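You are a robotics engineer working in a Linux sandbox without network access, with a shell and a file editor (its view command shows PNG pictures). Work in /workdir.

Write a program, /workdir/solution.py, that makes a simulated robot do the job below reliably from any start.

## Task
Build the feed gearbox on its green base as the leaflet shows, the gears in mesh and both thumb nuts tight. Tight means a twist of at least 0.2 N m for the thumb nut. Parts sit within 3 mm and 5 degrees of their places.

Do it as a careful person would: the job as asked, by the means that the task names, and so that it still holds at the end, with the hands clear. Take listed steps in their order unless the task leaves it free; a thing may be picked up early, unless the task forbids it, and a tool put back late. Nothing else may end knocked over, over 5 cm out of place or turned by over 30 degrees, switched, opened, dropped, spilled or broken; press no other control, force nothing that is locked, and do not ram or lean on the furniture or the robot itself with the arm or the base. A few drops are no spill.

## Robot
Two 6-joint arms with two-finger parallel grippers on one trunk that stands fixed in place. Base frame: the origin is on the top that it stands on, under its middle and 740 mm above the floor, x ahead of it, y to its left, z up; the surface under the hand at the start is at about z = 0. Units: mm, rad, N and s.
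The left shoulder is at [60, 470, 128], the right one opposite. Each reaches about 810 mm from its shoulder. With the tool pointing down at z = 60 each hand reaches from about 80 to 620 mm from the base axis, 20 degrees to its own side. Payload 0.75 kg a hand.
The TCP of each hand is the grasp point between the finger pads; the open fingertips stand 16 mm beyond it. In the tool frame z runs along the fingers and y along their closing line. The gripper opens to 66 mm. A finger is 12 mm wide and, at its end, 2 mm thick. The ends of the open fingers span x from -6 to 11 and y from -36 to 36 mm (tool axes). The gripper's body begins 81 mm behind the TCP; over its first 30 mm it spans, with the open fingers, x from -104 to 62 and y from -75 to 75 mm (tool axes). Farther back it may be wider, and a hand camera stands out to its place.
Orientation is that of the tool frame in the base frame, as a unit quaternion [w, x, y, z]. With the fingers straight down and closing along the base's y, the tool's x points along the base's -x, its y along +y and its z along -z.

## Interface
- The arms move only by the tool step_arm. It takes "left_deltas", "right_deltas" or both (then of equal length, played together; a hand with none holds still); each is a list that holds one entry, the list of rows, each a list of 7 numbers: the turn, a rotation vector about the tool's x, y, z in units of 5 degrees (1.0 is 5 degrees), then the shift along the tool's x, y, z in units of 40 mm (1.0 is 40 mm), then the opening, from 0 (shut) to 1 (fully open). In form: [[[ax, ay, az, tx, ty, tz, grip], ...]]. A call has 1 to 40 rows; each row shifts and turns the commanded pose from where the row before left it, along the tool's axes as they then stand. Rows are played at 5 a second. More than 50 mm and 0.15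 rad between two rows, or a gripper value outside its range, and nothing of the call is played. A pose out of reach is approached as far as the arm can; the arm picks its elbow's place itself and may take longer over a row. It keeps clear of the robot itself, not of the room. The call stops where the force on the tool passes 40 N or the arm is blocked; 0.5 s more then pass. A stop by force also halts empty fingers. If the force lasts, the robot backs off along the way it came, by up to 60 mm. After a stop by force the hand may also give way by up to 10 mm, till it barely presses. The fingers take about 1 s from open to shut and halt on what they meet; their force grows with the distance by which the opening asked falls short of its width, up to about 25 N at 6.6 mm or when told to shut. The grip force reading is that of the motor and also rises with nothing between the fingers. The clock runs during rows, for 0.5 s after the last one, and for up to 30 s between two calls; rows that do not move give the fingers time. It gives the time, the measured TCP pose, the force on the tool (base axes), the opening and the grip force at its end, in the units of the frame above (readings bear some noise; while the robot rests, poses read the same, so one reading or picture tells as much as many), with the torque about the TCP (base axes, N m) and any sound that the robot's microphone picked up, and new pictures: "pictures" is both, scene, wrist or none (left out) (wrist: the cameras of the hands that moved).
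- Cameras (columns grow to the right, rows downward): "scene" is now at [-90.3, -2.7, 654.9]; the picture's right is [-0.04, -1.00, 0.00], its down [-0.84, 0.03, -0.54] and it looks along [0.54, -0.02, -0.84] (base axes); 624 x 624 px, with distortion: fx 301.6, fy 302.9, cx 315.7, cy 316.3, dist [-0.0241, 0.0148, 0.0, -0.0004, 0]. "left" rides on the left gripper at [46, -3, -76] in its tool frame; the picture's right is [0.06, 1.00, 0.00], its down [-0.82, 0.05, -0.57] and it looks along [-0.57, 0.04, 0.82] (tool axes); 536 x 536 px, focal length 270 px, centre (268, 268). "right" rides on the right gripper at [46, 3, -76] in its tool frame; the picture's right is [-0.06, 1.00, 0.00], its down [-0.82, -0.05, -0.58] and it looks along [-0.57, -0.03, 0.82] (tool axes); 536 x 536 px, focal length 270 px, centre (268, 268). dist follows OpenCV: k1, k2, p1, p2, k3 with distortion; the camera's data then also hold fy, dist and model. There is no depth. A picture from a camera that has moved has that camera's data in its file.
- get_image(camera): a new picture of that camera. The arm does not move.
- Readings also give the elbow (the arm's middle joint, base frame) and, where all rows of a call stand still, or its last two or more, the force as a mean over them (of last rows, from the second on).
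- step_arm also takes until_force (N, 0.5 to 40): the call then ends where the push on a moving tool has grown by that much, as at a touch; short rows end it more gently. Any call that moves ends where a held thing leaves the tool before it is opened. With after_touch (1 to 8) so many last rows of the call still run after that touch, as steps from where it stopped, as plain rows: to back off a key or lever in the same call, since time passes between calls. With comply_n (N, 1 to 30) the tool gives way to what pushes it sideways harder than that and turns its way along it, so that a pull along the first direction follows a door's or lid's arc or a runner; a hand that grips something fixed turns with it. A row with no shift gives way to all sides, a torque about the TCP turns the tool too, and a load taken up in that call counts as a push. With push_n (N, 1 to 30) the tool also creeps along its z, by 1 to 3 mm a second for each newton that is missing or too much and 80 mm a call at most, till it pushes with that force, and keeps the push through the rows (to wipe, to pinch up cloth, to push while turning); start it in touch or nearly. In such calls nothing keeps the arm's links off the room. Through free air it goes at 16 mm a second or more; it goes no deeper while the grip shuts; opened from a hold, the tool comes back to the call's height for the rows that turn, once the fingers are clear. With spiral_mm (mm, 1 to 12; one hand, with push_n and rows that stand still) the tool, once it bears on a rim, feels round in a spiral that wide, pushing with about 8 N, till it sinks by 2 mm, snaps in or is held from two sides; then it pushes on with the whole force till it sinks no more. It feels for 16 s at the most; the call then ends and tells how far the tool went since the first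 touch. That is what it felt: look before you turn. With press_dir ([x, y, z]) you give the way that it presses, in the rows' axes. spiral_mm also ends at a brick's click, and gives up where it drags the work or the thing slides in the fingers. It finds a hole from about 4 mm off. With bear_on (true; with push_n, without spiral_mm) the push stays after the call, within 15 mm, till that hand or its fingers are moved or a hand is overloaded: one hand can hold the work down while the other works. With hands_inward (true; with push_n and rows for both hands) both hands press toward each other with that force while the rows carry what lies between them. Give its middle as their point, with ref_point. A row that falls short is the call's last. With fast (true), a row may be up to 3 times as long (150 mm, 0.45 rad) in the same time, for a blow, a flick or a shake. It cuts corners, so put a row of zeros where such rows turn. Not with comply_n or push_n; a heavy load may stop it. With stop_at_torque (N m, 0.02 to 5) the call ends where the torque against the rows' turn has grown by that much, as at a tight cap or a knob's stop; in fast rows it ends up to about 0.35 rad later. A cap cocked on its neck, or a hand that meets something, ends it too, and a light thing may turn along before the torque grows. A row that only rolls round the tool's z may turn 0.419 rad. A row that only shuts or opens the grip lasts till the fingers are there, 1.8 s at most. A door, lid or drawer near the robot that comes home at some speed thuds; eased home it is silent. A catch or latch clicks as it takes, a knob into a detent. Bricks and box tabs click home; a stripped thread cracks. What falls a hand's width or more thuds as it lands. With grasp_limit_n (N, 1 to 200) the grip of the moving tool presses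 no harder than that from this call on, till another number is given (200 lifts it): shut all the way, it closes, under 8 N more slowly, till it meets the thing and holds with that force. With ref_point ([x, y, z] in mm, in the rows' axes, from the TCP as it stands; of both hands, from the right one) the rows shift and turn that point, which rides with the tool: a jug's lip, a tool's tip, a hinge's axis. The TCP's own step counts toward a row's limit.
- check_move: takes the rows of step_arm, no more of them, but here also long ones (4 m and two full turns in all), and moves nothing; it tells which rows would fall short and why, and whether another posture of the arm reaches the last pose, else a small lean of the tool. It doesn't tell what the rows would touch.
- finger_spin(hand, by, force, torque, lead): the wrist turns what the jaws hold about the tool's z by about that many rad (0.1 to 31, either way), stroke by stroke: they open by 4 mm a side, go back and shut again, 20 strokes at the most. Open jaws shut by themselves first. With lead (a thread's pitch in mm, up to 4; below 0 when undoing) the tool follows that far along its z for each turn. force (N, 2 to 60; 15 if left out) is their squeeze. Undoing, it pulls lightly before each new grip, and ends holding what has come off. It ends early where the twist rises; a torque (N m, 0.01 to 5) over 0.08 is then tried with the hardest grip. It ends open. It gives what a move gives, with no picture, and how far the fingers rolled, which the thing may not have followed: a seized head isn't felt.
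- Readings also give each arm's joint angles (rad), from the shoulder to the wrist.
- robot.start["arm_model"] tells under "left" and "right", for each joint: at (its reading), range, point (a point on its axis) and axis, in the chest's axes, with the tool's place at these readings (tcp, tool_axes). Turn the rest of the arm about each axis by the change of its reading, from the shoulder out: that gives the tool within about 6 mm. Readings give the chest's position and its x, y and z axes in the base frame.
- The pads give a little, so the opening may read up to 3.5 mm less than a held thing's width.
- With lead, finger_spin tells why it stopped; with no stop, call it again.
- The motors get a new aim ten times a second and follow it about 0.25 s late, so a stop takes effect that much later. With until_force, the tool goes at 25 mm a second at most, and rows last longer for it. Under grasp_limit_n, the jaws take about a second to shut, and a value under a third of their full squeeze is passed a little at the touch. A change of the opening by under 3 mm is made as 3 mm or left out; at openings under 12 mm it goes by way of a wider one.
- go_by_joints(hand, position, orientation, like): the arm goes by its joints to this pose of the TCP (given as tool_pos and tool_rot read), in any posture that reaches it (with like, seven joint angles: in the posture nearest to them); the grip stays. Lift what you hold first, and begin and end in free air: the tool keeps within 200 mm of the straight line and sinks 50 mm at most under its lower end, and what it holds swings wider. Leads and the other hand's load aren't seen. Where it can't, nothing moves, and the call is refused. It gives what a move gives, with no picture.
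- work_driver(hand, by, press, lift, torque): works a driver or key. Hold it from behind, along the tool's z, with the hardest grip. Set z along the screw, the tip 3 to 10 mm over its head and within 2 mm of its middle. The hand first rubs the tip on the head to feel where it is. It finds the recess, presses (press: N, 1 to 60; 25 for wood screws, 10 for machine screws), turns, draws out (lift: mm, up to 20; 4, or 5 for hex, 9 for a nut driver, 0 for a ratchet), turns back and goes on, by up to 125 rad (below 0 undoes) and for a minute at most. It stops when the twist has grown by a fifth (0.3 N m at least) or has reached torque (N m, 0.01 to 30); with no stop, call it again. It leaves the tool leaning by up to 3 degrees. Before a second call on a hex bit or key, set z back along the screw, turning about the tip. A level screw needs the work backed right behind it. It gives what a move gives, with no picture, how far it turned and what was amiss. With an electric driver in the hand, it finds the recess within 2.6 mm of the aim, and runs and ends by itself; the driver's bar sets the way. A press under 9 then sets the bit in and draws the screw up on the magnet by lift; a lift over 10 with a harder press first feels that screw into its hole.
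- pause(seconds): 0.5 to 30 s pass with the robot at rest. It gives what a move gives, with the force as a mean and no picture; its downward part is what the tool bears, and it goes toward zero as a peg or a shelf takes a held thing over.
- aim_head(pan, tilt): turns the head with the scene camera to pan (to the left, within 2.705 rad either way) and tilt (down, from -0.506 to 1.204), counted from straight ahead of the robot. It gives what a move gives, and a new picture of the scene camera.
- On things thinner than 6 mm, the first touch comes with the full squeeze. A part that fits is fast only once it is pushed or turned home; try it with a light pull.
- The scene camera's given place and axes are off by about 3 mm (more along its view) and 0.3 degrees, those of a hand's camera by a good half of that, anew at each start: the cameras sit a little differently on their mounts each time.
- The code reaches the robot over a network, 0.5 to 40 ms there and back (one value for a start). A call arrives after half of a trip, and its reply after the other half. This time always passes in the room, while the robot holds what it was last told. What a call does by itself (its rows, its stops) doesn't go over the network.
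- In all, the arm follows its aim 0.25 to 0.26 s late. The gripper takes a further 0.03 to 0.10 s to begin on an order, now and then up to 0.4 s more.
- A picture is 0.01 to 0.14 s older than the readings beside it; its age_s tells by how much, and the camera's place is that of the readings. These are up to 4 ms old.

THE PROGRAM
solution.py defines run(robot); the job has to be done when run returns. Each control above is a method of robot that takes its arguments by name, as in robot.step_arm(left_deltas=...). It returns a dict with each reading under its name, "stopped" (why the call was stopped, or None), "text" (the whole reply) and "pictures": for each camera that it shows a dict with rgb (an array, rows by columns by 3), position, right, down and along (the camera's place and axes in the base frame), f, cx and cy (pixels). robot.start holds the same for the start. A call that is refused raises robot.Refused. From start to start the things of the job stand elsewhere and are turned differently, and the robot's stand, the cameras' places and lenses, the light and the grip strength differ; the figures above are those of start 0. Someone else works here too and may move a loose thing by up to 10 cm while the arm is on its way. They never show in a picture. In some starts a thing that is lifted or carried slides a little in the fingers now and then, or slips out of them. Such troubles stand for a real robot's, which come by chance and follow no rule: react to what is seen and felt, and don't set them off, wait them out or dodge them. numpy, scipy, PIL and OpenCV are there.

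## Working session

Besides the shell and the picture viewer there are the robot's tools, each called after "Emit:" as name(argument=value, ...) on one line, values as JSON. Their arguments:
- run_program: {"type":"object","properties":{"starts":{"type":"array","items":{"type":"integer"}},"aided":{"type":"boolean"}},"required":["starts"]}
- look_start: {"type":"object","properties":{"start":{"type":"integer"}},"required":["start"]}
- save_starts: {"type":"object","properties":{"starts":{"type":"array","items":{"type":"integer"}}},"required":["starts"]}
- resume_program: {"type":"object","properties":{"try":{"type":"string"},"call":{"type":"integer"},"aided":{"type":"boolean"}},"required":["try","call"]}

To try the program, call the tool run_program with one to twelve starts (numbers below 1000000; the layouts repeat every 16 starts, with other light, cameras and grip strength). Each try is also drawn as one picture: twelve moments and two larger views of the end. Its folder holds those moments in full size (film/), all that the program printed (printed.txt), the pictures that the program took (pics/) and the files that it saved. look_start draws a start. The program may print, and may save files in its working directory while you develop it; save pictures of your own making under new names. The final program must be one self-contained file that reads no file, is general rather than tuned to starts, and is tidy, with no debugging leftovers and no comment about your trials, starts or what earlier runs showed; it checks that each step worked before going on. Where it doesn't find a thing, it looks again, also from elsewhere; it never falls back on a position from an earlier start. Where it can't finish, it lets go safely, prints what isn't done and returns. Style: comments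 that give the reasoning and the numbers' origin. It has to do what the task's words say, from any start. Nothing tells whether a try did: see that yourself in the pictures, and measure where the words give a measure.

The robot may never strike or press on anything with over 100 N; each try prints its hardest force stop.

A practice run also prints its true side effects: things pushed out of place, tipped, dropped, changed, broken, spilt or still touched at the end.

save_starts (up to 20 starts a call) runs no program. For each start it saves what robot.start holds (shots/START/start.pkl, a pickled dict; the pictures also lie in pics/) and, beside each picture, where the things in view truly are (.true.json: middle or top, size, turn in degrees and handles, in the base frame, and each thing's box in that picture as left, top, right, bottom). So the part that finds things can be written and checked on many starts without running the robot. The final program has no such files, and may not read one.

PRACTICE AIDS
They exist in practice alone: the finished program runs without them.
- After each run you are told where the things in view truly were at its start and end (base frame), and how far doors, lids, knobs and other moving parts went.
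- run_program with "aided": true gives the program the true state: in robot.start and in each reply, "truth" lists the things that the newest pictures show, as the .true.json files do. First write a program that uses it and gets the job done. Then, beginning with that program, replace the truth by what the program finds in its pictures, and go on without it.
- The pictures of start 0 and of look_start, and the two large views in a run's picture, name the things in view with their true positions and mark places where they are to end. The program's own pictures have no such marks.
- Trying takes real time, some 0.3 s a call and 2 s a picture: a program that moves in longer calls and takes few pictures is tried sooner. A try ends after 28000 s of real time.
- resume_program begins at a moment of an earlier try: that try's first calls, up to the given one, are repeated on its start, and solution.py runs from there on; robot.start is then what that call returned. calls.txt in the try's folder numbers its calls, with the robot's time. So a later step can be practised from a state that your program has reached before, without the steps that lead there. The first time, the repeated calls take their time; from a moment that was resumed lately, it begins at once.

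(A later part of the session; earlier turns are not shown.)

```bash
cd /workdir; cat src/p5_room.py src/p6_survey.py src/p7_bench.py
```

```text
# ======================================================================================
# The room that the hands move in: what stands where, and routes that keep clear of it.
# ======================================================================================

# The least height of the TCP on a detour and its greatest distance from the shoulder, in mm.
DETOURS = [(0, 900), (120, 900), (160, 900), (160, 520), (210, 450), (210, 330), (280, 330)]


class Thing:
    def __init__(self, kind, frame, kinds=None):
        self.become(kind, frame, kinds)

    def become(self, kind, frame, kinds=None):
        self.kind, self.pose, self.shape = kind, frame, SHAPES[kind]
        self.kinds = kinds or (kind,)       # what it may be, as long as no hand camera has seen it
        self.size = np.linalg.norm(self.shape.corners(), axis=1).max()


def clearance(things, points):
    """Distance of each point from the nearest thing or the table, up to 40 mm."""
    flat = points.reshape(-1, 3)
    nearest = np.minimum(flat[:, 2], 40.0)
    for thing in things:
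        close = ((flat - thing.pose[:3, 3]) ** 2).sum(1) < (thing.size + 40) ** 2
        if close.any():
            nearest[close] = np.minimum(nearest[close], thing.shape.distance(carry(inverse(thing.pose), flat[close])))
    return nearest.reshape(points.shape[:-1])


def room_for_hand(things, tools, gap, load=None):
    """The least room to spare (mm) for the hand, and the points of its load, at each tool pose."""
    points, needs = hand_points(gap)
    if load is not None:
        points, needs = np.vstack([points, load]), np.r_[needs, np.ones(len(load))]
    return (clearance(things, points @ tools[..., :3, :3].swapaxes(-1, -2) + tools[..., None, :3, 3]) - needs).min(-1)


def within_reach(arm, tools):
    """Readings for these true poses, and whether they keep off the joints' limits, the
    stretched elbow and the straight wrist, where the arm can't be steered."""
    angles, reached = arm.angles_for(tools)
    inside = ((angles > arm.limits[0] + 0.15) & (angles < arm.limits[1] - 0.15)).all(-1)
    return angles, reached & inside & (angles[..., 2] > 0.45) & (angles[..., 4] > 0.3)


def route(arm, things, goal):
    """Readings that lead to the goal's: straight across if that is clear by 15 mm (or by what
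    the ends have), else by way of points higher up, nearer to the shoulder or farther from the pole."""
    both = np.array([arm.angles, goal])
    ends, gap = arm.true_tool(both), max(arm.gap, arm.opening)
    load = carry(arm.hold, arm.part.shape.corners()) if arm.part else None
    spare = room_for_hand(things, ends, gap, load)
    best = np.inf, None
    for ahead, (height, farthest) in itertools.product((0, 50, 110), DETOURS):
        vias = ends.copy()
        vias[:, 0, 3] += ahead
        outward = (vias[:, :3, 3] - arm.shoulder) * [1, 1, 0]
        vias[:, :3, 3] -= unit(outward) * np.maximum(np.linalg.norm(outward, axis=1, keepdims=True) - farthest, 0)
        vias[:, 2, 3] = np.maximum(vias[:, 2, 3], height)
        (first, last), reached = arm.angles_for(vias, both)
        if not reached.all():
            continue
        legs = [leg for leg in [(arm.angles, first), (first, last), (last, goal)] if np.abs(leg[1] - leg[0]).max() > 3e-3]
        path = np.vstack([arm.arc(*leg) for leg in legs] or [goal])
        tools = arm.true_tool(np.vstack([path, (path + np.vstack([arm.angles, path[:-1]])) / 2]))
        away = np.linalg.norm(tools[:, None, :3, 3] - ends[:, :3, 3], axis=2)
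        lack = (np.minimum((spare + 0.2 * away).min(1) - 2, 15) - room_for_hand(things, tools, gap, load)).max()
        best = min(best, (lack, path), key=lambda option: option[0])
        if lack <= 0:
            break
    if best[0] > 8:
        raise Trouble(f"the {arm.side} hand has no clear way")
    return best[1]


class Trouble(Exception):
    """Something that a step could not overcome."""


# ======================================================================================
# The survey: the head camera's picture, redrawn as a chart of the table from above.
# It tells where things are within about 5 mm; the hand cameras then identify and measure.
# ======================================================================================

class Chart:
    CELL, LEVEL = 2.0, 12.0                 # mm a cell; the height at which it is true to scale
    CORNER, CELLS = np.array([-60.0, -560.0]), (560, 350)   # the area that the hands reach

    def __init__(self, view):
        self.view = view
        cells = np.stack(np.meshgrid(np.arange(self.CELLS[1]), np.arange(self.CELLS[0])), -1)
        logs = np.log(cv2.GaussianBlur(view.rgb, (0, 0), 0.7) + 6)
        # The palest seventh of the picture is the white wall and the leaflet: that sets white.
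        logs -= np.median(logs[logs.min(2) > np.percentile(logs.min(2), 85)], 0)
        red, green, blue = cv2.split(view.sample(logs, view.project(self.place(cells))))
        # Against white, the table reads about 0.22 red, 0.4 yellow and -0.4 bright; the pale
        # boards 0.1, 0.2 and -0.1; steel and paper 0 and 0; the base -0.33 red.
        self.red, self.yellow, self.bright = red - green, green - blue, green
        self.free = np.uint8(view.shows(view.project(self.place(cells))))

    def place(self, cells):
        flat = self.CORNER + self.CELL * np.asarray(cells)
        return np.concatenate([flat, np.full(flat.shape[:-1] + (1,), self.LEVEL)], -1)

    def cell(self, points):
        """The cells in which points of any height appear."""
        return (self.view.on_level(self.view.project(points), self.LEVEL)[..., :2] - self.CORNER) / self.CELL

    def raised(self, cell, height):
        return self.view.on_level(self.view.project(self.place(cell)), height)

    def strike(self, thing):
        """Takes what a known thing covers out of the search."""
        cells = self.cell(carry(thing.pose, thing.shape.corners()))
        hull = cv2.convexHull(np.clip(cells, -2000, 2000).astype(np.int32))
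        cv2.polylines(cv2.fillConvexPoly(self.free, hull, 0), [hull], True, 0, 5)

    def best_box(self, feature, length, width, height, yaws, sides=(0, 1, 2, 3)):
        """The rectangle whose inside outdoes the strips along these sides by most: (contrast, pose)."""
        feature = cv2.resize(np.where(self.free, feature, np.median(feature)).astype(np.float32), None,
                             fx=0.5, fy=0.5, interpolation=cv2.INTER_AREA)
        long, wide, strip, best = round(length / 4), round(width / 4), 3, (-np.inf, None)
        for yaw in yaws:
            matrix = cv2.getRotationMatrix2D((feature.shape[1] / 2, feature.shape[0] / 2), yaw / DEG, 1)
            matrix[:, 2] += 170 - np.array(feature.shape[::-1]) / 2
            turned = cv2.warpAffine(feature, matrix, (340, 340), borderValue=float(np.median(feature)))
            ends, flanks = cv2.blur(turned, (strip, wide)), cv2.blur(turned, (long, strip))
            strips = [np.roll(flanks, (wide + strip) // 2 + 1, 0), np.roll(ends, (long + strip) // 2 + 1, 1),
                      np.roll(ends, -((long + strip) // 2 + 1), 1), np.roll(flanks, -((wide + strip) // 2 + 1), 0)]
            strips = np.array([strips[side] for side in sides])
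            contrast = cv2.blur(turned, (long, wide)) - (strips.max(0) + strips.mean(0)) / 2
            y, x = np.unravel_index(contrast.argmax(), contrast.shape)
            if contrast[y, x] > best[0]:
                cell = 2 * cv2.invertAffineTransform(matrix) @ [x, y, 1] + 0.5
                best = contrast[y, x], upright(self.raised(cell, height) * [1, 1, 0], yaw)
        return best

    def spots(self, feature, radius, least):
        """Cells at which a disc of this radius outdoes its surround, as (contrast, cell), best first."""
        distance = np.hypot(*np.mgrid[-22:23, -22:23]) * self.CELL
        disc, ring = distance < radius, (distance > radius + 5) & (distance < radius + 13)
        contrast = cv2.filter2D(np.float32(feature * self.free), -1, disc / disc.sum() - ring / ring.sum())
        peaks = np.argwhere((contrast == ndimage.maximum_filter(contrast, int(radius) + 3)) & (contrast > least))
        return sorted(((contrast[y, x], np.array([x, y])) for y, x in peaks), key=lambda spot: -spot[0])

    def ground(self, layer):
        """What the table would read without the small parts: its median over 110 mm."""
        usual = np.median(layer[self.free > 0])
        levels = np.uint8(ramp(np.where(self.free, layer, usual), -2, 1) * 255)
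        return np.maximum(cv2.medianBlur(levels, 55) / 85 - 2, usual - 0.1)

    def find_large(self, kind):
        """The rough pose of the base, the leaflet, the plate, the rack or the board, or None."""
        neutral = ramp(np.abs(self.red) + np.abs(self.yellow), 0.3, 0.08) * ramp(self.bright, -0.9, -0.6)
        pale = np.clip(self.bright - self.yellow - self.red, -1.1, -0.25)
        half_turn = np.arange(-180, 0, 4) * DEG
        search, least = {
            "base": ((ramp(self.red, 0, -0.2), 220, 90, 15, half_turn), 0.4),
            "leaflet": ((neutral, 420, 24, 0, np.arange(-140, -38, 3) * DEG, (0, 1, 2)), 0.3),
            "plate": ((neutral, 214, 40, 27, half_turn), 0.35),
            "board": ((pale, 210, 150, 10, half_turn), 0.2),
            "rack": ((pale, 170, 120, 18, half_turn), 0.15)}[kind]
        contrast, frame = self.best_box(*search)
        if contrast < least:
            return None
        return frame @ pose([0, -12 * (kind == "leaflet"), REST_TOP * (kind == "plate")])

    def measure(self, kind, rough, others=()):
        return self.view.locate(SHAPES[kind], rough, spread([6, 6, 0.1], [0.05, 0.05, 3]), 12,
                                np.array([-2, 0, 2]) * DEG, others, (2, 1.5, 1.5))

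    def yellowest(self, points):
        cells = np.clip(self.cell(points).astype(int), 0, np.array(self.CELLS[::-1]) - 1)
        return ndimage.maximum_filter(cv2.blur(self.yellow, (3, 3)), 7)[cells[:, 1], cells[:, 0]].mean()

    def find_small(self):
        """Spots that may be small parts, as (the kinds that it may be, likeliest first; cell)."""
        red, yellow, bright = (layer - self.ground(layer) for layer in (self.red, self.yellow, self.bright))
        steel = np.maximum(ramp(self.yellow + self.red, 0.16, 0.06), ramp(bright, -0.4, -0.8))
        found = []
        for kinds, feature, radius, least in [
                (("collar",), ramp(red - np.maximum(yellow, 0) / 2, 0.05, 0.25), 9, 0.3),
                (("pinion", "bush"), ramp(yellow, 0.1, 0.45), 12, 0.25),
                (("output gear", "double gear"), steel, 26, 0.6),
                (("nut", "shaft"), steel, 12, 0.4)]:
            for _, cell in self.spots(feature, radius, least):
                if all(np.linalg.norm(cell - other) * self.CELL > (34 if "gear" in names[0] else 20)
                       for names, other in found):
                    found.append((kinds, cell))
        # Of the two large wheels the double gear is the brighter, though glare can deceive.
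        wheels = [k for k, (kinds, _) in enumerate(found) if "gear" in kinds[0]]
        shine = cv2.blur(self.bright, (17, 17))
        if wheels:
            brightest = max(wheels, key=lambda k: shine[tuple(found[k][1][::-1])])
            found[brightest] = found[brightest][0][::-1], found[brightest][1]
        return found


def ramp(values, zero, one):
    return np.clip((values - zero) / (one - zero), 0, 1)


# ======================================================================================
# The bench: both arms, and all that is known about the things on the table.
# ======================================================================================

class Bench:
    def __init__(self, robot):
        self.robot = robot
        self.arms = [Arm(robot, "left"), Arm(robot, "right")]
        self.robot_parts = [Thing("pole", pose())] + [Thing("foot", pose(arm.shoulder * [1, 1, 0])) for arm in self.arms]
        self.large = {}         # base, leaflet, rack, board, the plate and its rest
        self.loose = []         # small parts that are not built in
        self.fitted = []        # parts on the base
        self.slots = list(SLOTS)    # places in the rack that have not been found empty
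        self.identified = []    # loose parts that a hand camera has seen, and spots where it saw none

    @property
    def base(self):
        return self.large["base"]

    def things(self, *without):
        everything = self.robot_parts + list(self.large.values()) + self.loose + self.fitted
        return [thing for thing in everything if thing not in without]

    def near(self, point, *without):
        """The things about a point that may hide edges, as (shape, pose)."""
        return [(thing.shape, thing.pose) for thing in self.things(*without, *self.robot_parts)
                if np.linalg.norm(thing.pose[:3, 3] - point) < 140]

    def travel(self, arm, target, **options):
        goal, reached = arm.angles_for(target)
        if not reached:
            raise Trouble(f"the {arm.side} hand can't reach its goal")
        arm.follow(route(arm, self.things(), goal), **options)

    def park(self, arm):
        """Folds the arm ahead of its own foot, clear of the other arm and the head camera's view."""
        berth, here = (pose(arm.shoulder * [1, 1, 0] + 230 * heading(bearing) + 215 * UP, hand_axes(bearing))
                       for bearing in (0.0, arm.bearing(arm.tool[:3, 3])))
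        if np.linalg.norm(arm.tool[:3, 3] - berth[:3, 3]) > 60:
            # Before the first survey nothing is known, so the hand draws in before it swings.
            for target in [berth] if self.large else [here, berth]:
                self.travel(arm, target)

    # ---------------------------------------------------------------- the survey

    def survey(self, pan=0.0, tilt=1.0):
        """Looks over the whole table and renews what is known about everything not built in."""
        for arm in self.arms:
            self.park(arm)
        chart = Chart(View(self.robot.aim_head(pan=pan, tilt=tilt)["pictures"]["scene"]))
        for thing in self.robot_parts:
            chart.strike(thing)
        for kind in ("leaflet", "base", "plate"):
            if kind != "plate" or all(thing.kind != "plate" for thing in self.fitted):
                self.renew(chart, kind)
            if kind in self.large:
                chart.strike(self.large[kind])
        if "plate" in self.large and self.large["plate"].pose[2, 3] > REST_TOP - 5:
            self.large["rest"] = Thing("rest", self.large["plate"].pose @ pose([0, 0, -REST_TOP]))
        bare = chart.free.copy()
        for kind in ("board", "rack"):
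            self.renew(chart, kind)
            if kind in self.large:
                chart.strike(self.large[kind])
        chart.free = bare
        rack = self.large.get("rack")
        self.loose = [Thing(kind, rack.pose @ pose(place)) for kind, place in self.slots if rack]
        for thing in self.loose + self.fitted:
            chart.strike(thing)
        for kinds, cell in chart.find_small():
            self.loose += self.interpret(chart, kinds, cell)

    def renew(self, chart, kind):
        """Keeps a large thing's pose while its edges are still there, else searches for it."""
        known = self.large.get(kind)
        hiding = [(thing.shape, thing.pose) for thing in self.fitted]
        if known:
            check = chart.measure(kind, known.pose, hiding)
            if check.score > 0.6 * known.score:
                if np.linalg.norm((check.pose - known.pose)[:2, 3]) > 6:
                    self.move(known, check.pose)
                return
        rough = chart.find_large(kind)
        if rough is None:
            return
        sighting = chart.measure(kind, rough)
        either = [sighting.pose, sighting.pose @ upright([0, 0, 0], np.pi)]
        # The base's yellow label and the rack's brass bushes tell which way round they stand.
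        marks = {"base": LABEL, "rack": [place for name, place in SLOTS if name == "bush"]}.get(kind)
        if known or marks is None:
            frame = min(either, key=lambda f: abs(wrap(yaw_of(f) - yaw_of(known.pose if known else rough))))
        else:
            frame = max(either, key=lambda f: chart.yellowest(carry(f, marks)))
        if not known:
            self.large[kind] = Thing(kind, frame)
            self.large[kind].score = sighting.score
        elif sighting.score > check.score + 0.1:
            self.move(known, frame)

    def move(self, thing, frame):
        """Notes a thing's new pose. The base is not fixed to the table; what is built on it goes along."""
        change = frame @ inverse(thing.pose)
        for moved in [thing] + self.fitted * (thing.kind == "base"):
            moved.pose = change @ moved.pose
            moved.pose[:3, :3] = square_axes(moved.pose[:3, :3])

    def interpret(self, chart, kinds, cell):
        """The thing that a spot of the chart stands for, if any."""
        middle = SHAPES[kinds[0]].corners()[:, 2].max() * 0.6
        level = self.support(chart.raised(cell, middle))
        place = chart.raised(cell, level + middle) - middle * UP
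        for thing in self.identified:
            if np.linalg.norm(chart.cell(carry(thing.pose, [0, 0, middle])) - cell) * chart.CELL < 12:
                return [thing] if thing.kinds else []
        return [Thing(kinds[0], pose(place), kinds)]

    def support(self, point, margin=0.0):
        """The height of what a small part at this point would stand on."""
        for kind, top in [("base", BASE_TOP), ("rack", RACK_TOP), ("board", BOARD_TOP)]:
            if kind in self.large:
                thing = self.large[kind]
                if thing.shape.distance(carry(inverse(thing.pose), [[point[0], point[1], top / 2]]))[0] < margin:
                    return top
        return 0.0

    # ---------------------------------------------------------------- calibration

    def calibrate(self, arm, wanted=6):
        """The readings are off by degrees, mostly through the joints' zeros. Pictures of the
        base from postures as unlike as possible tell those errors; the fingers tell the mount's."""
        centre = carry(self.base.pose, [0, 0, BASE_TOP])
        mounts, taken = [], []
        for _ in range(2 * wanted):
            # The first pictures are taken from afar, where the errors can't make the hand touch.
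            far = len(arm.sightings) < 2
            tools = np.array([aimed(arm, centre, arm.bearing(centre) + yaw * DEG, tilt * DEG, distance)
                              for yaw in range(-120, 121, 15) for tilt in (-15, 0, 15, 30)
                              for distance in ([320, 360] if far else [230, 270])])
            angles, good = within_reach(arm, tools)
            good &= room_for_hand(self.things(), tools, FULL_GAP) > (30 if far else 20)
            # The fingers hide least of the base where it lies across the picture.
            merit = np.abs(tools[:, :3, 1] @ self.base.pose[:3, 0]) * (2 if far else 0.3)
            if taken:
                merit += np.linalg.norm((angles[:, None] - taken) * [1, 2, 2, 1, 1, 0.5], axis=2).min(1)
            choice = np.where(good, merit, -1).argmax()
            if not good[choice]:
                break
            self.travel(arm, tools[choice], pictures="wrist")
            taken.append(angles[choice])
            view = arm.look()
            change, score = arm.check_mount(view)
            mounts += [change] if score > 0.5 else []
            starts = [self.base.pose, Chart(view).find_large("base")]
            sighting = max((view.fit(self.base.shape, upright(start[:3, 3] + lift * UP, self.base_yaw(start)),
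                                     spread(40, 8), reaches=(12, 9, 6, 4, 3, 2, 1.5, 1.5))
                            for start in starts if start is not None for lift in (-12, 0, 12)), key=lambda s: s.score)
            trace(f"calibrate {arm.side}", view, [(self.base.shape, sighting.pose)], sighting.score,
                  change_between(self.base.pose, sighting.pose) * [1, 1, 1, 57, 57, 57], change[:3], score)
            if sighting.score > 0.55:
                arm.learn(view, sighting, self.base.pose, spread(0.1, 0.02))
            if len(arm.sightings) == wanted:
                break
        if len(arm.sightings) < 3 or not mounts:
            raise Trouble(f"the {arm.side} hand's camera could not make out the base")
        arm.set_mount(np.median(mounts, 0))
        self.park(arm)

    def base_yaw(self, frame):
        return yaw_of(self.base.pose) + wrap(yaw_of(frame) - yaw_of(self.base.pose), np.pi)


def aimed(arm, point, yaw, tilt, distance):
    """A tool pose whose camera sees the point at this distance, in the strip of its picture
    that the fingers leave free, which lies 12 degrees from the tool's axis."""
    axes = hand_axes(yaw, tilt)
    return pose(point - axes @ (arm.mount[:3, 3] + distance * np.array([-np.sin(0.21), 0, np.cos(0.21)])), axes)
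```

```bash
cd /workdir; cat src/p8_grips.py src/p9_handling.py
```

```text
# ======================================================================================
# Grips: how the fingers stand to a part, chosen to suit both where it lies and where it goes.
# ======================================================================================

# Width between the pads, and the height on the part's axis of the pinch, which lies 6 mm
# above the fingertips. Each height keeps the tips about 3 mm over what lies below them.
GRIPS = {"shaft": (12, 50), "double gear": (31.5, 21.5), "pinion": (20, 22), "collar": (19, 9.5),
         "output gear": (55.5, 9), "plate": (36, 8.5), "bush": (23, 19), "nut": (27, 12.5)}
TILTS = np.array([0, 10, -10, 20, -20, 30, -30, 40, -40]) * DEG
LOOK_HEIGHT = 50.0      # from so far above its grip the hand camera sees a part clear of the fingers


def pinch_point(kind):
    """The pads' middle lies 1.5 mm off the tool's axis, but a nut has to turn about that axis."""
    return np.array([0.0 if kind == "nut" else 1.5, 0.0, 10.0])


def grip_pose(kind, yaw, tilt):
    """The tool's pose in the part's frame."""
    axes = hand_axes(yaw, tilt)
    lowest_corner = 6 * np.cos(tilt) + 5 * abs(np.sin(tilt))
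    return pose((GRIPS[kind][1] + max(lowest_corner - 6, 0)) * UP - axes @ pinch_point(kind), axes)


def yaws_for(kind):
    """The hand's yaws in the part's frame. On teeth, each pad bridges a gap and rests on two."""
    count, first = {"plate": (2, 0), "double gear": (14, 0), "output gear": (26, 0.5)}.get(kind, (24, 0))
    return (np.arange(count) + first) * 2 * np.pi / count


def open_gap(kind, side_room):
    return min(GRIPS[kind][0] + 2 * side_room, FULL_GAP)


def ease(arm, things, tools, gap, rise, least=0.0):
    """How well the arm can work at each tool pose and up to `rise` mm above it: the room
    to spare up to 8 mm, less a charge for awkward joints; minus infinity where it can't."""
    column = np.repeat(tools[:, None], 4, 1)
    column[..., 2, 3] += np.linspace(0, rise, 4)
    angles, good = within_reach(arm, column[:, [0, -1]])
    value = np.full(len(tools), -np.inf)
    good = good.all(1)
    if good.any():
        room = room_for_hand(things, column[good], gap)
        angles = angles[good]
        awkward = (0.4 * np.abs(angles[..., 5]) + 4 * np.maximum(np.abs(angles[..., 5]) - 2.3, 0)
                   + np.abs(angles[..., 3]) + 8 * np.maximum(0.8 - angles[..., 2], 0)).max(1)
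        # The room under the fingertips is small by design, so it only has to be there.
        merit = 4 * np.minimum(room[:, 0], 1.5) + np.minimum(room[:, 1:].min(1), 8) - awkward
        value[good] = np.where(room.min(1) > least, merit, -np.inf)
    return value


class Place:
    """Where a part is to be set down, on the table or in the frame of the base, and how far
    above that it first meets the rim or the tip that guides it."""

    def __init__(self, kind, frame, base=None, depth=0.0):
        self.kind, self.frame, self.base, self.depth = kind, frame, base, depth
        self.rise = depth + 24      # the height from which the hand looks before it comes down
        self.tilts = TILTS[:1] if kind == "nut" and base else TILTS

    @property
    def pose(self):
        return self.base.pose @ self.frame if self.base else self.frame


def turned_like(frame, other):
    """The frame, turned about its own axis to the other's yaw."""
    return pose(frame[:3, 3], swing(other[:3, 2], frame[:3, 2]) @ other[:3, :3])


def sight(view, kind, expected, doubt, reach, others):
    """Finds a part within `reach` mm of its expected pose, whichever way its teeth stand."""
    shape = SHAPES[kind]
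    yaws = np.arange(4) * np.pi / 2 / shape.teeth if shape.teeth else (0.0,)
    found = view.locate(shape, expected, doubt, reach, yaws, others)
    if kind == "double gear":
        # The large wheel fits after every tooth, but the small one only after half a turn.
        turned = [found.pose @ upright([0, 0, 0], k * np.pi / 13) for k in range(13)]
        best = max(turned, key=lambda frame: view.agreement(frame, *view.visible_edges(shape, frame, others)))
        found = view.fit(shape, best, doubt, others, turned_like(expected, best), best[:3, 3], (2, 1.5, 1.5))
    return found


# ======================================================================================
# Handling: finding a part, picking it up and setting it down.
# ======================================================================================

class Handler(Bench):
    def plan(self, part, place, arms=None):
        """The best way to take the part to the place, as (merit, arm, tool pose at the part), or None."""
        grips = np.array([grip_pose(part.kind, yaw, tilt) for tilt in place.tilts for yaw in yaws_for(part.kind)])
        best, rows = None, (len(place.tilts), -1)
        for arm in arms or self.arms:
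            take = ease(arm, self.things(), part.pose @ grips, open_gap(part.kind, 7), LOOK_HEIGHT)
            if np.isinf(take).all():
                continue
            give = ease(arm, self.things(part), place.pose @ grips, open_gap(part.kind, 4), place.rise)
            # A hand that is already over the part should not turn far from where it has measured.
            if arms:
                take -= 3 * np.linalg.norm(turn_vector(part.pose[:3, :3] @ grips[:, :3, :3] @ arm.tool[:3, :3].T), axis=1)
            merit = take.reshape(rows) + (give.reshape(rows).max(1) - 0.1 * np.abs(place.tilts) / DEG)[:, None]
            if np.isfinite(merit.max()) and (best is None or merit.max() > best[0]):
                best = merit.max(), arm, part.pose @ grips[merit.argmax()]
        return best

    def relay(self, part, place):
        """A free place on the table, to which one hand can bring the part and from which a hand
        can take it on."""
        spots = np.array([[x, y, 0.0] for x in range(100, 501, 25) for y in range(-300, 301, 25)])
        room = np.min([thing.shape.distance(carry(inverse(thing.pose), spots + 5 * UP)) for thing in self.things(part)], 0)
        room -= SHAPES[part.kind].corners()[:, 0].max()
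        first, second = (min(self.arms, key=lambda arm: np.linalg.norm(arm.shoulder - frame[:3, 3]))
                         for frame in (part.pose, place.pose))
        stretch = sum(np.maximum(np.linalg.norm(spots - arm.shoulder * [1, 1, 0], axis=1) - 520, 0) for arm in (first, second))
        detour = np.linalg.norm(spots - place.pose[:3, 3], axis=1)
        for k in np.argsort(0.3 * stretch + 0.03 * detour - np.minimum(room, 45))[:40]:
            spot = Place(part.kind, upright(spots[k], yaw_of(self.base.pose)))
            if room[k] > 18 and self.plan(part, spot) and self.plan(Thing(part.kind, spot.pose), place):
                return spot
        raise Trouble(f"no hand can bring the {part.kind} to its place")

    # ---------------------------------------------------------------- picking up

    def examine(self, arm, part, reach):
        """Measures a loose part in the hand camera's picture and settles what it is and how it lies."""
        view, others = arm.look(), self.near(part.pose[:3, 3], part)
        found = {kind: self.find_resting(view, kind, part.pose, reach, others) for kind in part.kinds}
        # Where one shape is a part of another, both fit: the one that explains more edges wins.
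        best = max(sighting.score for sighting in found.values())
        kind = max(found, key=lambda name: (found[name].score - 0.7 * best) * found[name].count)
        trace(f"examine {kind}", view, [(SHAPES[kind], found[kind].pose, others)], *[x for k, s in found.items() for x in (k, s.score, s.count)], found[kind].pose[:3, 3], lean_of(found[kind].pose) / DEG, truly(kind, found[kind].pose))
        if found[kind].score < 0.45:
            part.kinds = ()
            self.clear_slot(part)
        else:
            part.become(kind, found[kind].pose)
        if part in self.loose and part not in self.identified:
            self.identified.append(part)
        return bool(part.kinds)

    def find_resting(self, view, kind, rough, reach, others):
        """A part near a rough pose: standing level, or else leaning on an edge."""
        place = rough[:3, 3]
        level = place[2] if kind in ("shaft", "plate") else self.support(place)
        found = sight(view, kind, upright([*place[:2], level], yaw_of(rough)), spread([10, 10, 0.8], [1, 1, 10]), reach, others)
        radius = SHAPES[kind].corners()[:, 0].max()
        if kind in ("shaft", "plate"):
            return found
        around = [self.support(place + (radius + 6) * heading(angle)) for angle in np.arange(12) * np.pi / 6]
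        if np.ptp(around) == 0:
            return found
        # The rim rests on the lower level, and the underside on the edge of the higher one.
        uphill = unit(sum((height - min(around)) * heading(k * np.pi / 6) for k, height in enumerate(around)))
        tries = [sight(view, kind, upright([*place[:2], height], yaw_of(rough)), spread([10, 10, 0.8], [1, 1, 10]), reach, others)
                 for height in set(around) - {level}]
        for lean in np.array([12, 20, 30]) * DEG:
            start = pose([*place[:2], min(around) + radius * np.sin(lean)], turn(lean * np.cross(uphill, UP)) @ turn([0, 0, yaw_of(rough)]))
            tries.append(sight(view, kind, start, spread([10, 10, 2], [4, 4, 10]), reach, others))
        other = max(tries, key=lambda sighting: sighting.score)
        return other if other.score > found.score + 0.04 else found

    def pick_up(self, part, place):
        """Takes the part in a grip that suits the place. Returns the arm, or None if the hand
        camera shows that the survey was wrong about the part."""
        _, arm, tool = self.plan(part, place)
        arm.opening = open_gap(part.kind, 7)
        self.travel(arm, shifted(tool, LOOK_HEIGHT * UP), pictures="wrist")
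        plan = self.examine(arm, part, 16) and part.kind == place.kind and self.plan(part, place, [arm])
        if not plan:
            return None
        planned, grip = part.pose, inverse(part.pose) @ plan[2]
        if np.linalg.norm(change_between(arm.tool, plan[2])[3:]) > 20 * DEG:
            self.travel(arm, shifted(plan[2], LOOK_HEIGHT * UP))
        arm.follow(arm.line(shifted(plan[2], 24 * UP), 10), pictures="wrist")
        if not self.examine(arm, part, 5) or np.linalg.norm((part.pose - planned)[:3, 3]) > 6:
            arm.lift(LOOK_HEIGHT - 24)
            return None
        arm.come_down((part.pose if part.kind == "plate" else turned_like(part.pose, planned)) @ grip, (8, 0), within=1.1)
        arm.grip(0)
        trace("closed", None, (), arm.gap)
        # The pads give a little, so the opening reads up to 3.5 mm less than the width.
        if not -4 < arm.gap - GRIPS[part.kind][0] < 2:
            raise Trouble(f"the fingers closed to {arm.gap} mm, which is not the {part.kind}'s width")
        self.forget(part)
        arm.part, arm.hold = part, inverse(arm.tool) @ part.pose
        arm.hold[1, 3] -= carry(arm.hold, GRIPS[part.kind][1] * UP)[1]    # closing has centred it
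        arm.first_hold = arm.hold
        arm.lift(LOOK_HEIGHT, pictures="wrist")
        self.check_hold(arm, arm.look())
        return arm

    def clear_slot(self, part):
        rack = self.large.get("rack")
        self.slots = [slot for slot in self.slots
                      if not rack or np.linalg.norm(carry(rack.pose, slot[1]) - part.pose[:3, 3]) > 20]

    def forget(self, part):
        self.clear_slot(part)
        self.large = {kind: thing for kind, thing in self.large.items() if thing is not part}
        self.loose = [thing for thing in self.loose if thing is not part]
        self.identified = [thing for thing in self.identified if thing is not part]

    def check_hold(self, arm, view):
        """Measures where the part sits in the fingers. As a rule it is where it was taken; but
        it can slide along the pads and swivel between them, so that is tried as well."""
        shape, axes = arm.part.shape, arm.tool[:3, :3]
        pinch = carry(arm.tool, pinch_point(arm.part.kind))
        others = self.near(pinch)
        steady = view.fit(shape, arm.tool @ arm.hold, spread([1, 0.4, 0.8], [0.6, 0.8, 2], axes), others,
                          arm.tool @ arm.first_hold, pinch, (5, 3, 2, 1.5, 1.5))
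        starts = [changed(arm.tool @ arm.hold, np.r_[axes @ [x, 0, z], axes[:, 1] * swivel * DEG], pinch)
                  for x, z, swivel in itertools.product((-4, 0, 4), (0, 5), (-14, 0, 14))]
        slid = max((view.fit(shape, start, spread([3, 0.4, 3], [1.5, 8, 4], axes), others, None, pinch, (8, 5, 3, 2, 1.5, 1.5))
                    for start in starts), key=lambda sighting: sighting.score)
        found = slid if slid.score > steady.score + 0.1 else steady
        trace(f"hold {arm.part.kind}", view, [(shape, found.pose, others)], steady.score, slid.score, "SLID" * (found is slid), change_between(arm.first_hold, inverse(arm.tool) @ found.pose, pinch_point(arm.part.kind)) * [1, 1, 1, 57, 57, 57], arm.gap, truly(arm.part.kind, found.pose))
        if found.score < 0.35:
            raise Trouble(f"the {arm.part.kind} can't be made out in the fingers")
        arm.hold = inverse(arm.tool) @ found.pose
        if found is slid:
            arm.first_hold = arm.hold

    # ---------------------------------------------------------------- setting down

    def bring(self, arm, place, yaws):
        """Carries the part over its place, turned by the most convenient of these yaws, which it returns."""
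        goals = np.array([place.pose @ upright([0, 0, 0], yaw) for yaw in yaws])
        merit = ease(arm, self.things(), goals @ inverse(arm.hold), open_gap(place.kind, 4), place.rise, -2.5)
        if np.isinf(merit).all():
            raise Trouble(f"the hand can't set the {place.kind} down in this grip")
        self.travel(arm, shifted(goals[merit.argmax()], place.rise * UP) @ inverse(arm.hold), pictures="wrist")
        return yaws[merit.argmax()]

    def let_go(self, arm, rise):
        part, arm.part = arm.part, None
        part.pose = arm.tool @ arm.hold
        arm.grip(open_gap(part.kind, 4))
        arm.lift(rise, pictures="wrist")
        return part

    def set_aside(self, arm, place):
        """Stands the part on the table. The soft arm presses with about 2 N for the last 5 mm."""
        goal = place.pose @ upright([0, 0, 0], self.bring(arm, place, yaws_for(place.kind)))
        self.check_hold(arm, arm.look())
        arm.follow(arm.line(shifted(goal, 6 * UP) @ inverse(arm.hold), 8))
        arm.follow(arm.line(shifted(goal, -5 * UP) @ inverse(arm.hold), 2), rest=2)
        part = self.let_go(arm, LOOK_HEIGHT)
        self.loose.append(part)
        self.identified.append(part)
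```

```bash
cd /workdir; cat src/pa_build.py; cat solution.py; cat dev/lib.py dev/aid.py dev/tr.py dev/sumry.sh dev/sub.py
```

```text
# ======================================================================================
# Building: the leaflet's steps.
# ======================================================================================

SHAFT_TOP, PLATE_TOP = 74.0, POST_TOP + 10
# Each part in the leaflet's order, with its place along the base (x runs to the right of one
# who reads the label), the height of its underside, and that of the rim or tip that it meets first.
STEPS = ([("shaft", x, SHAFT_TOP - 68, BASE_TOP) for x in (0, -HOLE_PITCH, HOLE_PITCH)]
         + [("double gear", 0, BASE_TOP, SHAFT_TOP), ("pinion", -HOLE_PITCH, BASE_TOP, SHAFT_TOP),
            ("collar", HOLE_PITCH, BASE_TOP, SHAFT_TOP), ("output gear", HOLE_PITCH, BASE_TOP + 14, SHAFT_TOP),
            ("plate", 0, POST_TOP, SHAFT_TOP)]
         + [("bush", x, POST_TOP, SHAFT_TOP) for x in (0, -HOLE_PITCH, HOLE_PITCH)]
         + [("nut", x, PLATE_TOP, STUD_TOP) for x in (-POST_PITCH, POST_PITCH)])
MESHING = ("pinion", "output gear")
THREAD = 1.25 / (2 * np.pi)     # mm a radian, M8
# The wrist's own friction reads up to 0.1 N m, so this reading leaves a margin over the
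# 0.2 N m that are asked. The pads begin to slip on the nut at about 0.5.
TIGHT = 0.37


class Builder(Handler):
    def fetch(self, place):
        """Brings a hand to hold a part for this place, and returns its arm."""
        for _ in range(10):
            self.survey()
            parts = [thing for thing in self.things(*self.fitted) if place.kind in thing.kinds]
            trace("survey", None, (), [(t.kind, t.pose[:2, 3].astype(int).tolist()) for t in parts])
            if not parts:
                raise Trouble(f"the {place.kind} was not found")
            part = min(parts, key=lambda thing: (thing.kinds.index(place.kind), len(thing.kinds),
                                                 np.linalg.norm(thing.pose[:3, 3] - place.pose[:3, 3])))
            part.become(place.kind, part.pose, part.kinds)
            goal = place if self.plan(part, place) else self.relay(part, place)
            arm = self.pick_up(part, goal)
            if arm and goal is place:
                return arm
            if arm:
                self.set_aside(arm, goal)
        raise Trouble(f"the {place.kind} could not be picked up")

    # ---------------------------------------------------------------- measuring at the base

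    def register(self, arm):
        """Measures the held part, the base and what stands on it in one picture, so that what is
        left of the arm's errors drops out between them."""
        view, tip, held = arm.look(), carry(arm.tool, TIP), []
        if arm.part:
            self.check_hold(arm, view)
            held = [(arm.part.shape, arm.tool @ arm.hold)]
        others = held + self.near(tip, self.base)
        level = upright(self.base.pose[:3, 3] * [1, 1, 0], yaw_of(self.base.pose))
        found = view.fit(self.base.shape, self.base.pose, spread([2, 2, 1.2], [0.3, 0.3, 0.6]), others, level, tip,
                         (6, 4, 3, 2, 1.5, 1.5))
        if found.score < 0.6:
            pushed = view.locate(self.base.shape, level, spread([10, 10, 1.2], [0.3, 0.3, 3]), 25, np.arange(-9, 10, 3) * DEG, others)
            found = pushed if pushed.score > found.score + 0.1 else found
        change = change_between(self.base.pose, found.pose, tip) * [1, 1, 1, 57, 57, 57]   # trace
        if found.score < 0.45:
            trace("register", view, [(self.base.shape, found.pose, others)], "FAILED", found.score, found.count, change)
            raise Trouble("the base is not where it was")
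        self.move(self.base, found.pose)
        for part in self.fitted:
            if part.kind in ("shaft", "double gear", "plate"):
                seen = self.measure_fitted(view, part, held)
                if seen.score > 0.55 and seen.count > 40:
                    part.pose = seen.pose
        trace("register", view, [(t.shape, t.pose, held + self.near(t.pose[:3, 3], t)) for t in [self.base] + self.fitted], found.score, found.count, change)
        return view

    def measure_fitted(self, view, part, held=(), height=0.0):
        """A part at its place or so far above it. A shaft can lean by 2 degrees in its hole."""
        others = list(held) + self.near(part.pose[:3, 3], part)
        expected = shifted(turned_like(part.place.pose, part.pose), height * UP)
        if part.kind == "shaft":
            return view.fit(part.shape, expected, spread([0.2, 0.2, 1], [1.2, 1.2, 0.01]), others, None,
                            carry(expected, 8 * UP), (6, 4, 3, 2, 1.5))
        if part.shape.teeth:
            return sight(view, part.kind, expected, spread([0.7, 0.7, 1], [0.7, 0.7, 10]), 1, others)
        return view.fit(part.shape, expected, spread([0.7, 0.7, 1], 0.5), others, reaches=(5, 3, 2, 1.5, 1.5))

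    def mesh_yaws(self, place):
        """The yaws at which the part's teeth fall into the gaps of the double gear's."""
        teeth = SHAPES[place.kind].teeth
        double = next(part for part in self.fitted if part.kind == "double gear")
        yaw = yaw_of(inverse(self.base.pose) @ double.pose)
        # Count in pitches from the line between the shafts to a tooth, on both wheels in the
        # same sense: in mesh the two counts add up to one half.
        if place.kind == "pinion":
            other, towards = (yaw + np.pi / 26 - np.pi) * 26 / (2 * np.pi), 0
        else:
            other, towards = yaw * 14 / (2 * np.pi), np.pi - np.pi / 26
        return towards + (0.5 - other + np.arange(teeth)) * 2 * np.pi / teeth

    def tool_for(self, arm, place, yaw, height):
        """The tool pose that has the held part so far above its place. On a shaft it follows the shaft's lean."""
        goal = place.pose @ upright(height * UP, yaw)
        for shaft in self.fitted:
            if shaft.kind == "shaft" and place.kind != "plate" and shaft.place.frame[0, 3] == place.frame[0, 3] and height > 14:
                goal[:2, 3] = carry(shaft.pose, min(goal[2, 3] - shaft.pose[2, 3], 68) * UP)[:2]
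        return goal @ inverse(arm.hold)

    def height(self, arm, place):
        return (inverse(place.pose) @ arm.tool @ arm.hold)[2, 3]

    # ---------------------------------------------------------------- fitting

    def approach(self, arm, place, yaws):
        """Brings the part to 3 mm over its entry, looking twice on the way. Returns its yaw."""
        yaw = self.bring(arm, place, yaws)
        self.register(arm)
        arm.come_down(self.tool_for(arm, place, yaw, place.depth + 11), (0,), arm.hold[:3, 3], 3, pictures="wrist")
        self.register(arm)
        arm.come_down(self.tool_for(arm, place, yaw, place.depth + 3), (3, 0), arm.hold[:3, 3], 0.8)
        trace_pose("above", self, arm, place)
        return yaw

    def press(self, arm, place, yaw, height, **options):
        """Lowers the part slowly. The arm yields 2 mm to the newton, so a rim stops it gently."""
        arm.follow(arm.line(self.tool_for(arm, place, yaw, height), 2.5), rest=2, **options)
        trace_pose(f"press {height:.0f}", self, arm, place)

    def feel_round(self, arm, place):
        arm.play([arm.command] * 4, push_n=6, spiral_mm=3, press_dir=(-UP @ arm.tool[:3, :3]).tolist())
        trace_pose("SPIRAL " + arm.reply["text"][-300:], self, arm, place)

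    def insert(self, arm, place):
        yaw = self.approach(arm, place, self.mesh_yaws(place) if place.kind in MESHING else yaws_for(place.kind))
        self.press(arm, place, yaw, place.depth - 8)
        if self.height(arm, place) > place.depth - 3.5:
            self.feel_round(arm, place)
            if self.height(arm, place) > place.depth - 3.5:
                raise Trouble(f"the {place.kind} did not enter")
        if place.kind in MESHING:
            yaw = min(self.mesh_yaws(place), key=lambda other: abs(wrap(other - yaw)))
            self.press(arm, place, yaw, 17)
        for attempt in range(3):
            self.press(arm, place, yaw, -4, pictures="wrist")
            self.register(arm)
            trace_pose("seen", self, arm, place)
            if self.height(arm, place) < 2.2:
                return
            if place.kind in MESHING and attempt == 0:
                # Tooth stands on tooth: rock the wheel by a pitch, under the light push.
                goal = self.tool_for(arm, place, yaw, -2) @ arm.hold
                rocks = 0.8 * 2 * np.pi / arm.part.shape.teeth * np.sin(np.arange(1, 33) * np.pi / 8)
                arm.follow(arm.angles_for([goal @ upright([0, 0, 0], rock) @ inverse(arm.hold) for rock in rocks], arm.angles)[0])
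                trace_pose("ROCKED", self, arm, place)
            elif attempt < 2:
                self.feel_round(arm, place)
        raise Trouble(f"the {place.kind} did not go home")

    def release(self, arm, place):
        """Lets go, and checks from above that the part has stayed at its place."""
        part = self.let_go(arm, 20 if place.kind == "shaft" else 45)
        part.place = place
        self.fitted.append(part)
        seen = self.measure_fitted(self.register(arm), part)
        off = inverse(place.pose) @ seen.pose
        trace("released", None, (), seen.score, seen.count, off[:3, 3], lean_of(off) / DEG, truly(part.kind, seen.pose))
        part.pose = seen.pose

    # ---------------------------------------------------------------- the nuts

    def stroke_range(self, arm, place):
        """Tool poses at the nut, 0.1 rad apart in the sense that tightens, through the longest
        stretch in which the wrist can roll and the hand has room."""
        middle = place.pose @ grip_pose("nut", 0, 0)
        roll = arm.angles_for(middle)[0][5]
        tools = np.array([middle @ upright([0, 0, 0], roll - angle) for angle in np.arange(2.4, -2.41, -0.1)])
        free = room_for_hand(self.things(), tools, open_gap("nut", 5)) > 2
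        stretches, count = ndimage.label(free)
        if count == 0:
            raise Trouble("the hand has no room to turn the nut")
        return tools[stretches == np.bincount(stretches)[1:].argmax() + 1]

    def turn_nut(self, arm, angle, step, **options):
        count = max(round(angle / step), 1)
        tools = [shifted(arm.tool @ upright([0, 0, 0], angle * share), -THREAD * angle * share * UP)
                 for share in np.arange(1, count + 1) / count]
        arm.follow(arm.angles_for(tools, arm.angles + np.outer(np.arange(1, count + 1) / count, [0, 0, 0, 0, 0, -angle]))[0], **options)
        return arm.reply[arm.side + "_wrist_torque"][2]

    def tighten(self, arm):
        """Adds twist in small steps, once a stroke has met the seat. True when it is there."""
        twists = [0.0]
        for step in range(12):
            twists.append(self.turn_nut(arm, 0.04, 0.04, rest=2))
            trace("twist", None, (), twists[-1], arm.tool[:3, 3], arm.gap)
            if np.mean(twists[-2:]) > TIGHT:
                return True
            if step == 3 and max(twists[-2:]) < 0.17:
                break
        return False

    def screw_on(self, arm, place):
        tools = self.stroke_range(arm, place)
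        # The last 0.5 rad of the range are kept for tightening; a call has room for 3.9 rad.
        stroke = min(0.1 * (len(tools) - 6), 3.9)
        yaw = self.approach(arm, place, [yaw_of(inverse(place.pose) @ tools[0] @ arm.hold)])
        self.press(arm, place, yaw, place.depth - 7)
        nut, arm.part = arm.part, None
        nut.place, nut.pose, height = place, arm.tool @ arm.hold, place.depth - 2
        trace_state("nut", self, arm, place, nut)
        for _ in range(int(60 / stroke) + 4):
            # Slowly, as a stop takes 0.25 s to act, and 0.3 rad past the seat the pads would slip.
            twist = self.turn_nut(arm, stroke, 0.1, stop_at_torque=0.18)
            trace("stroke", None, (), stroke, twist, arm.tool[:3, 3], arm.gap, arm.reply["stopped"])
            tight = (arm.reply["stopped"] or twist > 0.2) and self.tighten(arm)
            arm.grip(open_gap("nut", 5))
            start = pose(arm.tool[:3, 3], tools[0][:3, :3])
            back = arm.angles_for(start)[0]
            arm.follow(arm.angles + np.linspace(0, 1, int(stroke / 0.14) + 6)[1:, None] * (back - arm.angles), pictures="wrist")
            seen = self.measure_fitted(self.register(arm), nut, height=max(height - THREAD * stroke, 0))
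            height = (inverse(place.pose) @ seen.pose)[2, 3]
            trace("nut seen", None, (), seen.score, (inverse(place.pose) @ seen.pose)[:3, 3], tight, truly("nut", seen.pose))
            if seen.score < 0.4:
                raise Trouble("the nut has come off its stud")
            nut.pose = seen.pose
            if tight:
                arm.lift(45)
                return self.fitted.append(nut)
            start[:3, 3] = carry(nut.pose, GRIPS["nut"][1] * UP) - start[:3, :3] @ pinch_point("nut")
            arm.come_down(start, (), pinch_point("nut"), 0.8)
            arm.grip(0)
        raise Trouble("the nut did not become tight")

    # ---------------------------------------------------------------- the whole job

    def recover(self):
        """After trouble, hands that hold nothing open, and all rise clear of the work."""
        for arm in self.arms:
            if arm.part and arm.gap < GRIPS[arm.part.kind][0] - 6:
                arm.part = None
            if not arm.part and arm.opening == 0:
                arm.grip(arm.gap + 10)
            if arm.tool[2, 3] < 120:
                arm.lift(min(135 - arm.tool[2, 3], 80))

    def fit_part(self, place):
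        for _ in range(3):
            try:
                arm = next((arm for arm in self.arms if arm.part), None)
                if arm:
                    self.survey()
                arm = arm or self.fetch(place)
                if place.kind == "nut":
                    return self.screw_on(arm, place)
                self.insert(arm, place)
                return self.release(arm, place)
            except Trouble as trouble:
                trace("TROUBLE", None, (), trouble)
                self.recover()
                trace_state("trouble", self, place)
        raise Trouble(f"the {place.kind} could not be fitted")

    def build(self, first=0):
        if not first:
            self.survey()
            for arm in self.arms:
                self.calibrate(arm)
        for step, (kind, x, z, entry) in list(enumerate(STEPS))[first:]:
            trace_state(f"step{step}", self)
            self.fit_part(Place(kind, pose([x, 0, z]), self.base, entry - z))
        for arm in self.arms:
            self.park(arm)
        trace("DONE")
for f in('lib','aid','tr'): exec(open(f'/workdir/dev/{f}.py').read())
def run(robot):
    robot=Spy(robot);b=Builder(robot)
    try: b.build()
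    except Exception:
        import traceback;trace('EXC',None,(),traceback.format_exc()[-700:])
import glob,pickle,json,sys,os,time
for _f in sorted(glob.glob('/workdir/src/p*.py')): exec(compile(open(_f).read(),_f,'exec'))
np.set_printoptions(precision=2,suppress=True,linewidth=170)
def draw(view,items,centre=None,half=100,sc=3,gamma=.7,flip=True):
    im=np.clip((view.rgb[...,::-1]/255.)**gamma*270,0,255).astype(np.uint8)
    im=cv2.resize(im,None,fx=sc,fy=sc,interpolation=cv2.INTER_CUBIC); 
    cols=[(255,0,255),(0,255,0),(255,255,0),(0,0,255)]
    for k,it in enumerate(items):
        sh,fr=it[:2]; P,T=view.visible_edges(sh,fr,it[2] if len(it)>2 else ())
        for u in (view.project(carry(fr,P))+.5)*sc-.5: cv2.circle(im,(int(round(u[0])),int(round(u[1]))),1+(sc>3),cols[k%4],-1)
    if centre is not None:
        u=np.clip(view.project(np.array(centre,float)),half,view.size-half).astype(int); im=im[(u[1]-half)*sc:(u[1]+half)*sc,(u[0]-half)*sc:(u[0]+half)*sc]
    return im[::-1,::-1].copy() if flip else im
def sheet(ims,cols,out='/tmp/m.png'):
    ims=list(ims)
    while len(ims)%cols: ims.append(ims[0]*0)
    cv2.imwrite(out,np.vstack([np.hstack(ims[i:i+cols]) for i in range(0,len(ims),cols)]))
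def label(im,t,y=14): cv2.putText(im,t,(3,y),0,.5,(0,0,0),3); cv2.putText(im,t,(3,y),0,.5,(0,255,255),1); return im
def q2R(q): return Rotation.from_quat([q[1],q[2],q[3],q[0]]).as_matrix()
def rectify(v,F,z,half,res=8,gamma=.7):
    g=(np.arange(int(2*half*res))+.5)/res-half
    X,Y=np.meshgrid(g,-g); P=np.stack([X,Y,np.full_like(X,z)],-1)
    u=v.project(carry(F,P)).astype(np.float32)
    im=cv2.remap(v.rgb,u,None,cv2.INTER_CUBIC)
    return np.clip((np.clip(im[...,::-1],0,255)/255.)**gamma*270,0,255).astype(np.uint8)
# development helpers: things from the true state
KINDS={'gear shaft':'shaft','flanged bush':'bush','small pinion':'pinion','double gear':'double gear','spacer collar':'collar','output gear':'output gear','bearing plate':'plate','thumb nut':'nut','plate rest':'rest','gear board':'board','gearbox base':'base','shaft board':'rack','leaflet':'leaflet'}
def true_frame(t):
    F=upright([*t['centre'][:2],t['foot_top_z'][0]],t['yaw']*DEG)
    if t['name']=='leaflet': F=F@pose([0,-96.5,0])
    return F
def truth_list(r):
    t=r['truth']; return t['things'] if isinstance(t,dict) else t
# development tracing (stripped from the final build)
_N=[0];LOG=[];_T0=time.time();SAVE=True
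def trace(tag,view=None,items=(),*vals):
    _N[0]+=1
    txt=' '.join(f'{v:.2f}' if isinstance(v,(float,np.floating)) else str(v) for v in vals)
    open('trace.txt','a').write(f'{_N[0]:03d} c{CALLS[0]} {tag} {txt}\n')
    if view is not None and SAVE:
        os.makedirs('tr',exist_ok=True)
        cv2.imwrite(f'tr/{_N[0]:03d}.jpg',label(draw(view,items,sc=2),f'{_N[0]} {tag}'),[1,88])
        pickle.dump(dict(tag=tag,picture=view.picture,camera=view.camera,blind=np.packbits(view.blind),items=[(next((k for k,s in SHAPES.items() if s is it[0]),None),it[1]) for it in items],truth=TRUTH[0]),open(f'tr/{_N[0]:03d}.pkl','wb'))
CALLS=[0];TRUTH=[None]
class Spy:
    def __init__(s,robot): s._r=robot;s.start=robot.start;s.Refused=robot.Refused
    def __getattr__(s,n):
        f=getattr(s._r,n)
        def g(**k):
            r=f(**k);CALLS[0]+=1
            if r.get('truth'): TRUTH[0]=r['truth']
            return r
        return g
def loadtr(f):
    d=pickle.load(open(f,'rb'));v=View(d['picture'],d['camera']);v.blind=np.unpackbits(d['blind'])[:v.blind.size].reshape(v.blind.shape)>0;return v,d
def trace_move(arm,start,path,lead):
    pickle.dump(dict(side=arm.side,call=CALLS[0],start=start,path=np.array(path),lead=lead,slack=arm.slack,end=arm.angles,cmd=arm.solve(arm.command,arm.angles)[0],clock=arm.reply['clock'],force=arm.reply[arm.side+'_wrist_force'],part=arm.part.kind if arm.part else None),open('moves.pkl','ab'))
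sys.path.insert(0,'/workdir/dev');import ckpt
def trace_state(tag,*o):
    ckpt.G=globals();os.makedirs('ck',exist_ok=True);ckpt.save(o,f'ck/{CALLS[0]:03d}_{tag}.pkl')
def load_state(f,robot):
    ckpt.G=globals();return ckpt.load(f,robot)
def truly(kind,F):
    if not TRUTH[0]: return ''
    c=carry(F,[0,0,SHAPES[kind].corners()[:,2].max()/2]);L=[t for t in truth_list({'truth':TRUTH[0]}) if KINDS[t['name']]==kind]
    if not L: return 'T none'
    t=min(L,key=lambda t:np.linalg.norm(t['centre']-c));return f"T{(t['centre']-c).round().astype(int).tolist()} tilt {t['tilt']}"
def trace_pose(tag,b,arm,place):
    F=inverse(place.pose)@arm.tool@arm.hold
    trace(tag,None,(),F[:3,3],lean_of(F)/DEG,np.array(arm.reply[arm.side+'_wrist_force']))
#!/bin/bash
# one summary per try
for d in /workdir/runs/$1*; do echo "== $(basename $d) $(grep -c DONE $d/trace.txt) $(tail -1 $d/calls.txt | cut -d' ' -f1-2)"; grep -a "TROUBLE\|SLID\|SPIRAL\|ROCKED\|FAILED\|Error\|Trouble:" $d/trace.txt | sed 's/  */ /g' | cut -c1-${2:-150} | head -${3:-8}; done
def sub(f,a,b):
    f='/workdir/src/'+f; s=open(f).read(); assert s.count(a)==1,(f,a,s.count(a)); open(f,'w').write(s.replace(a,b))
```

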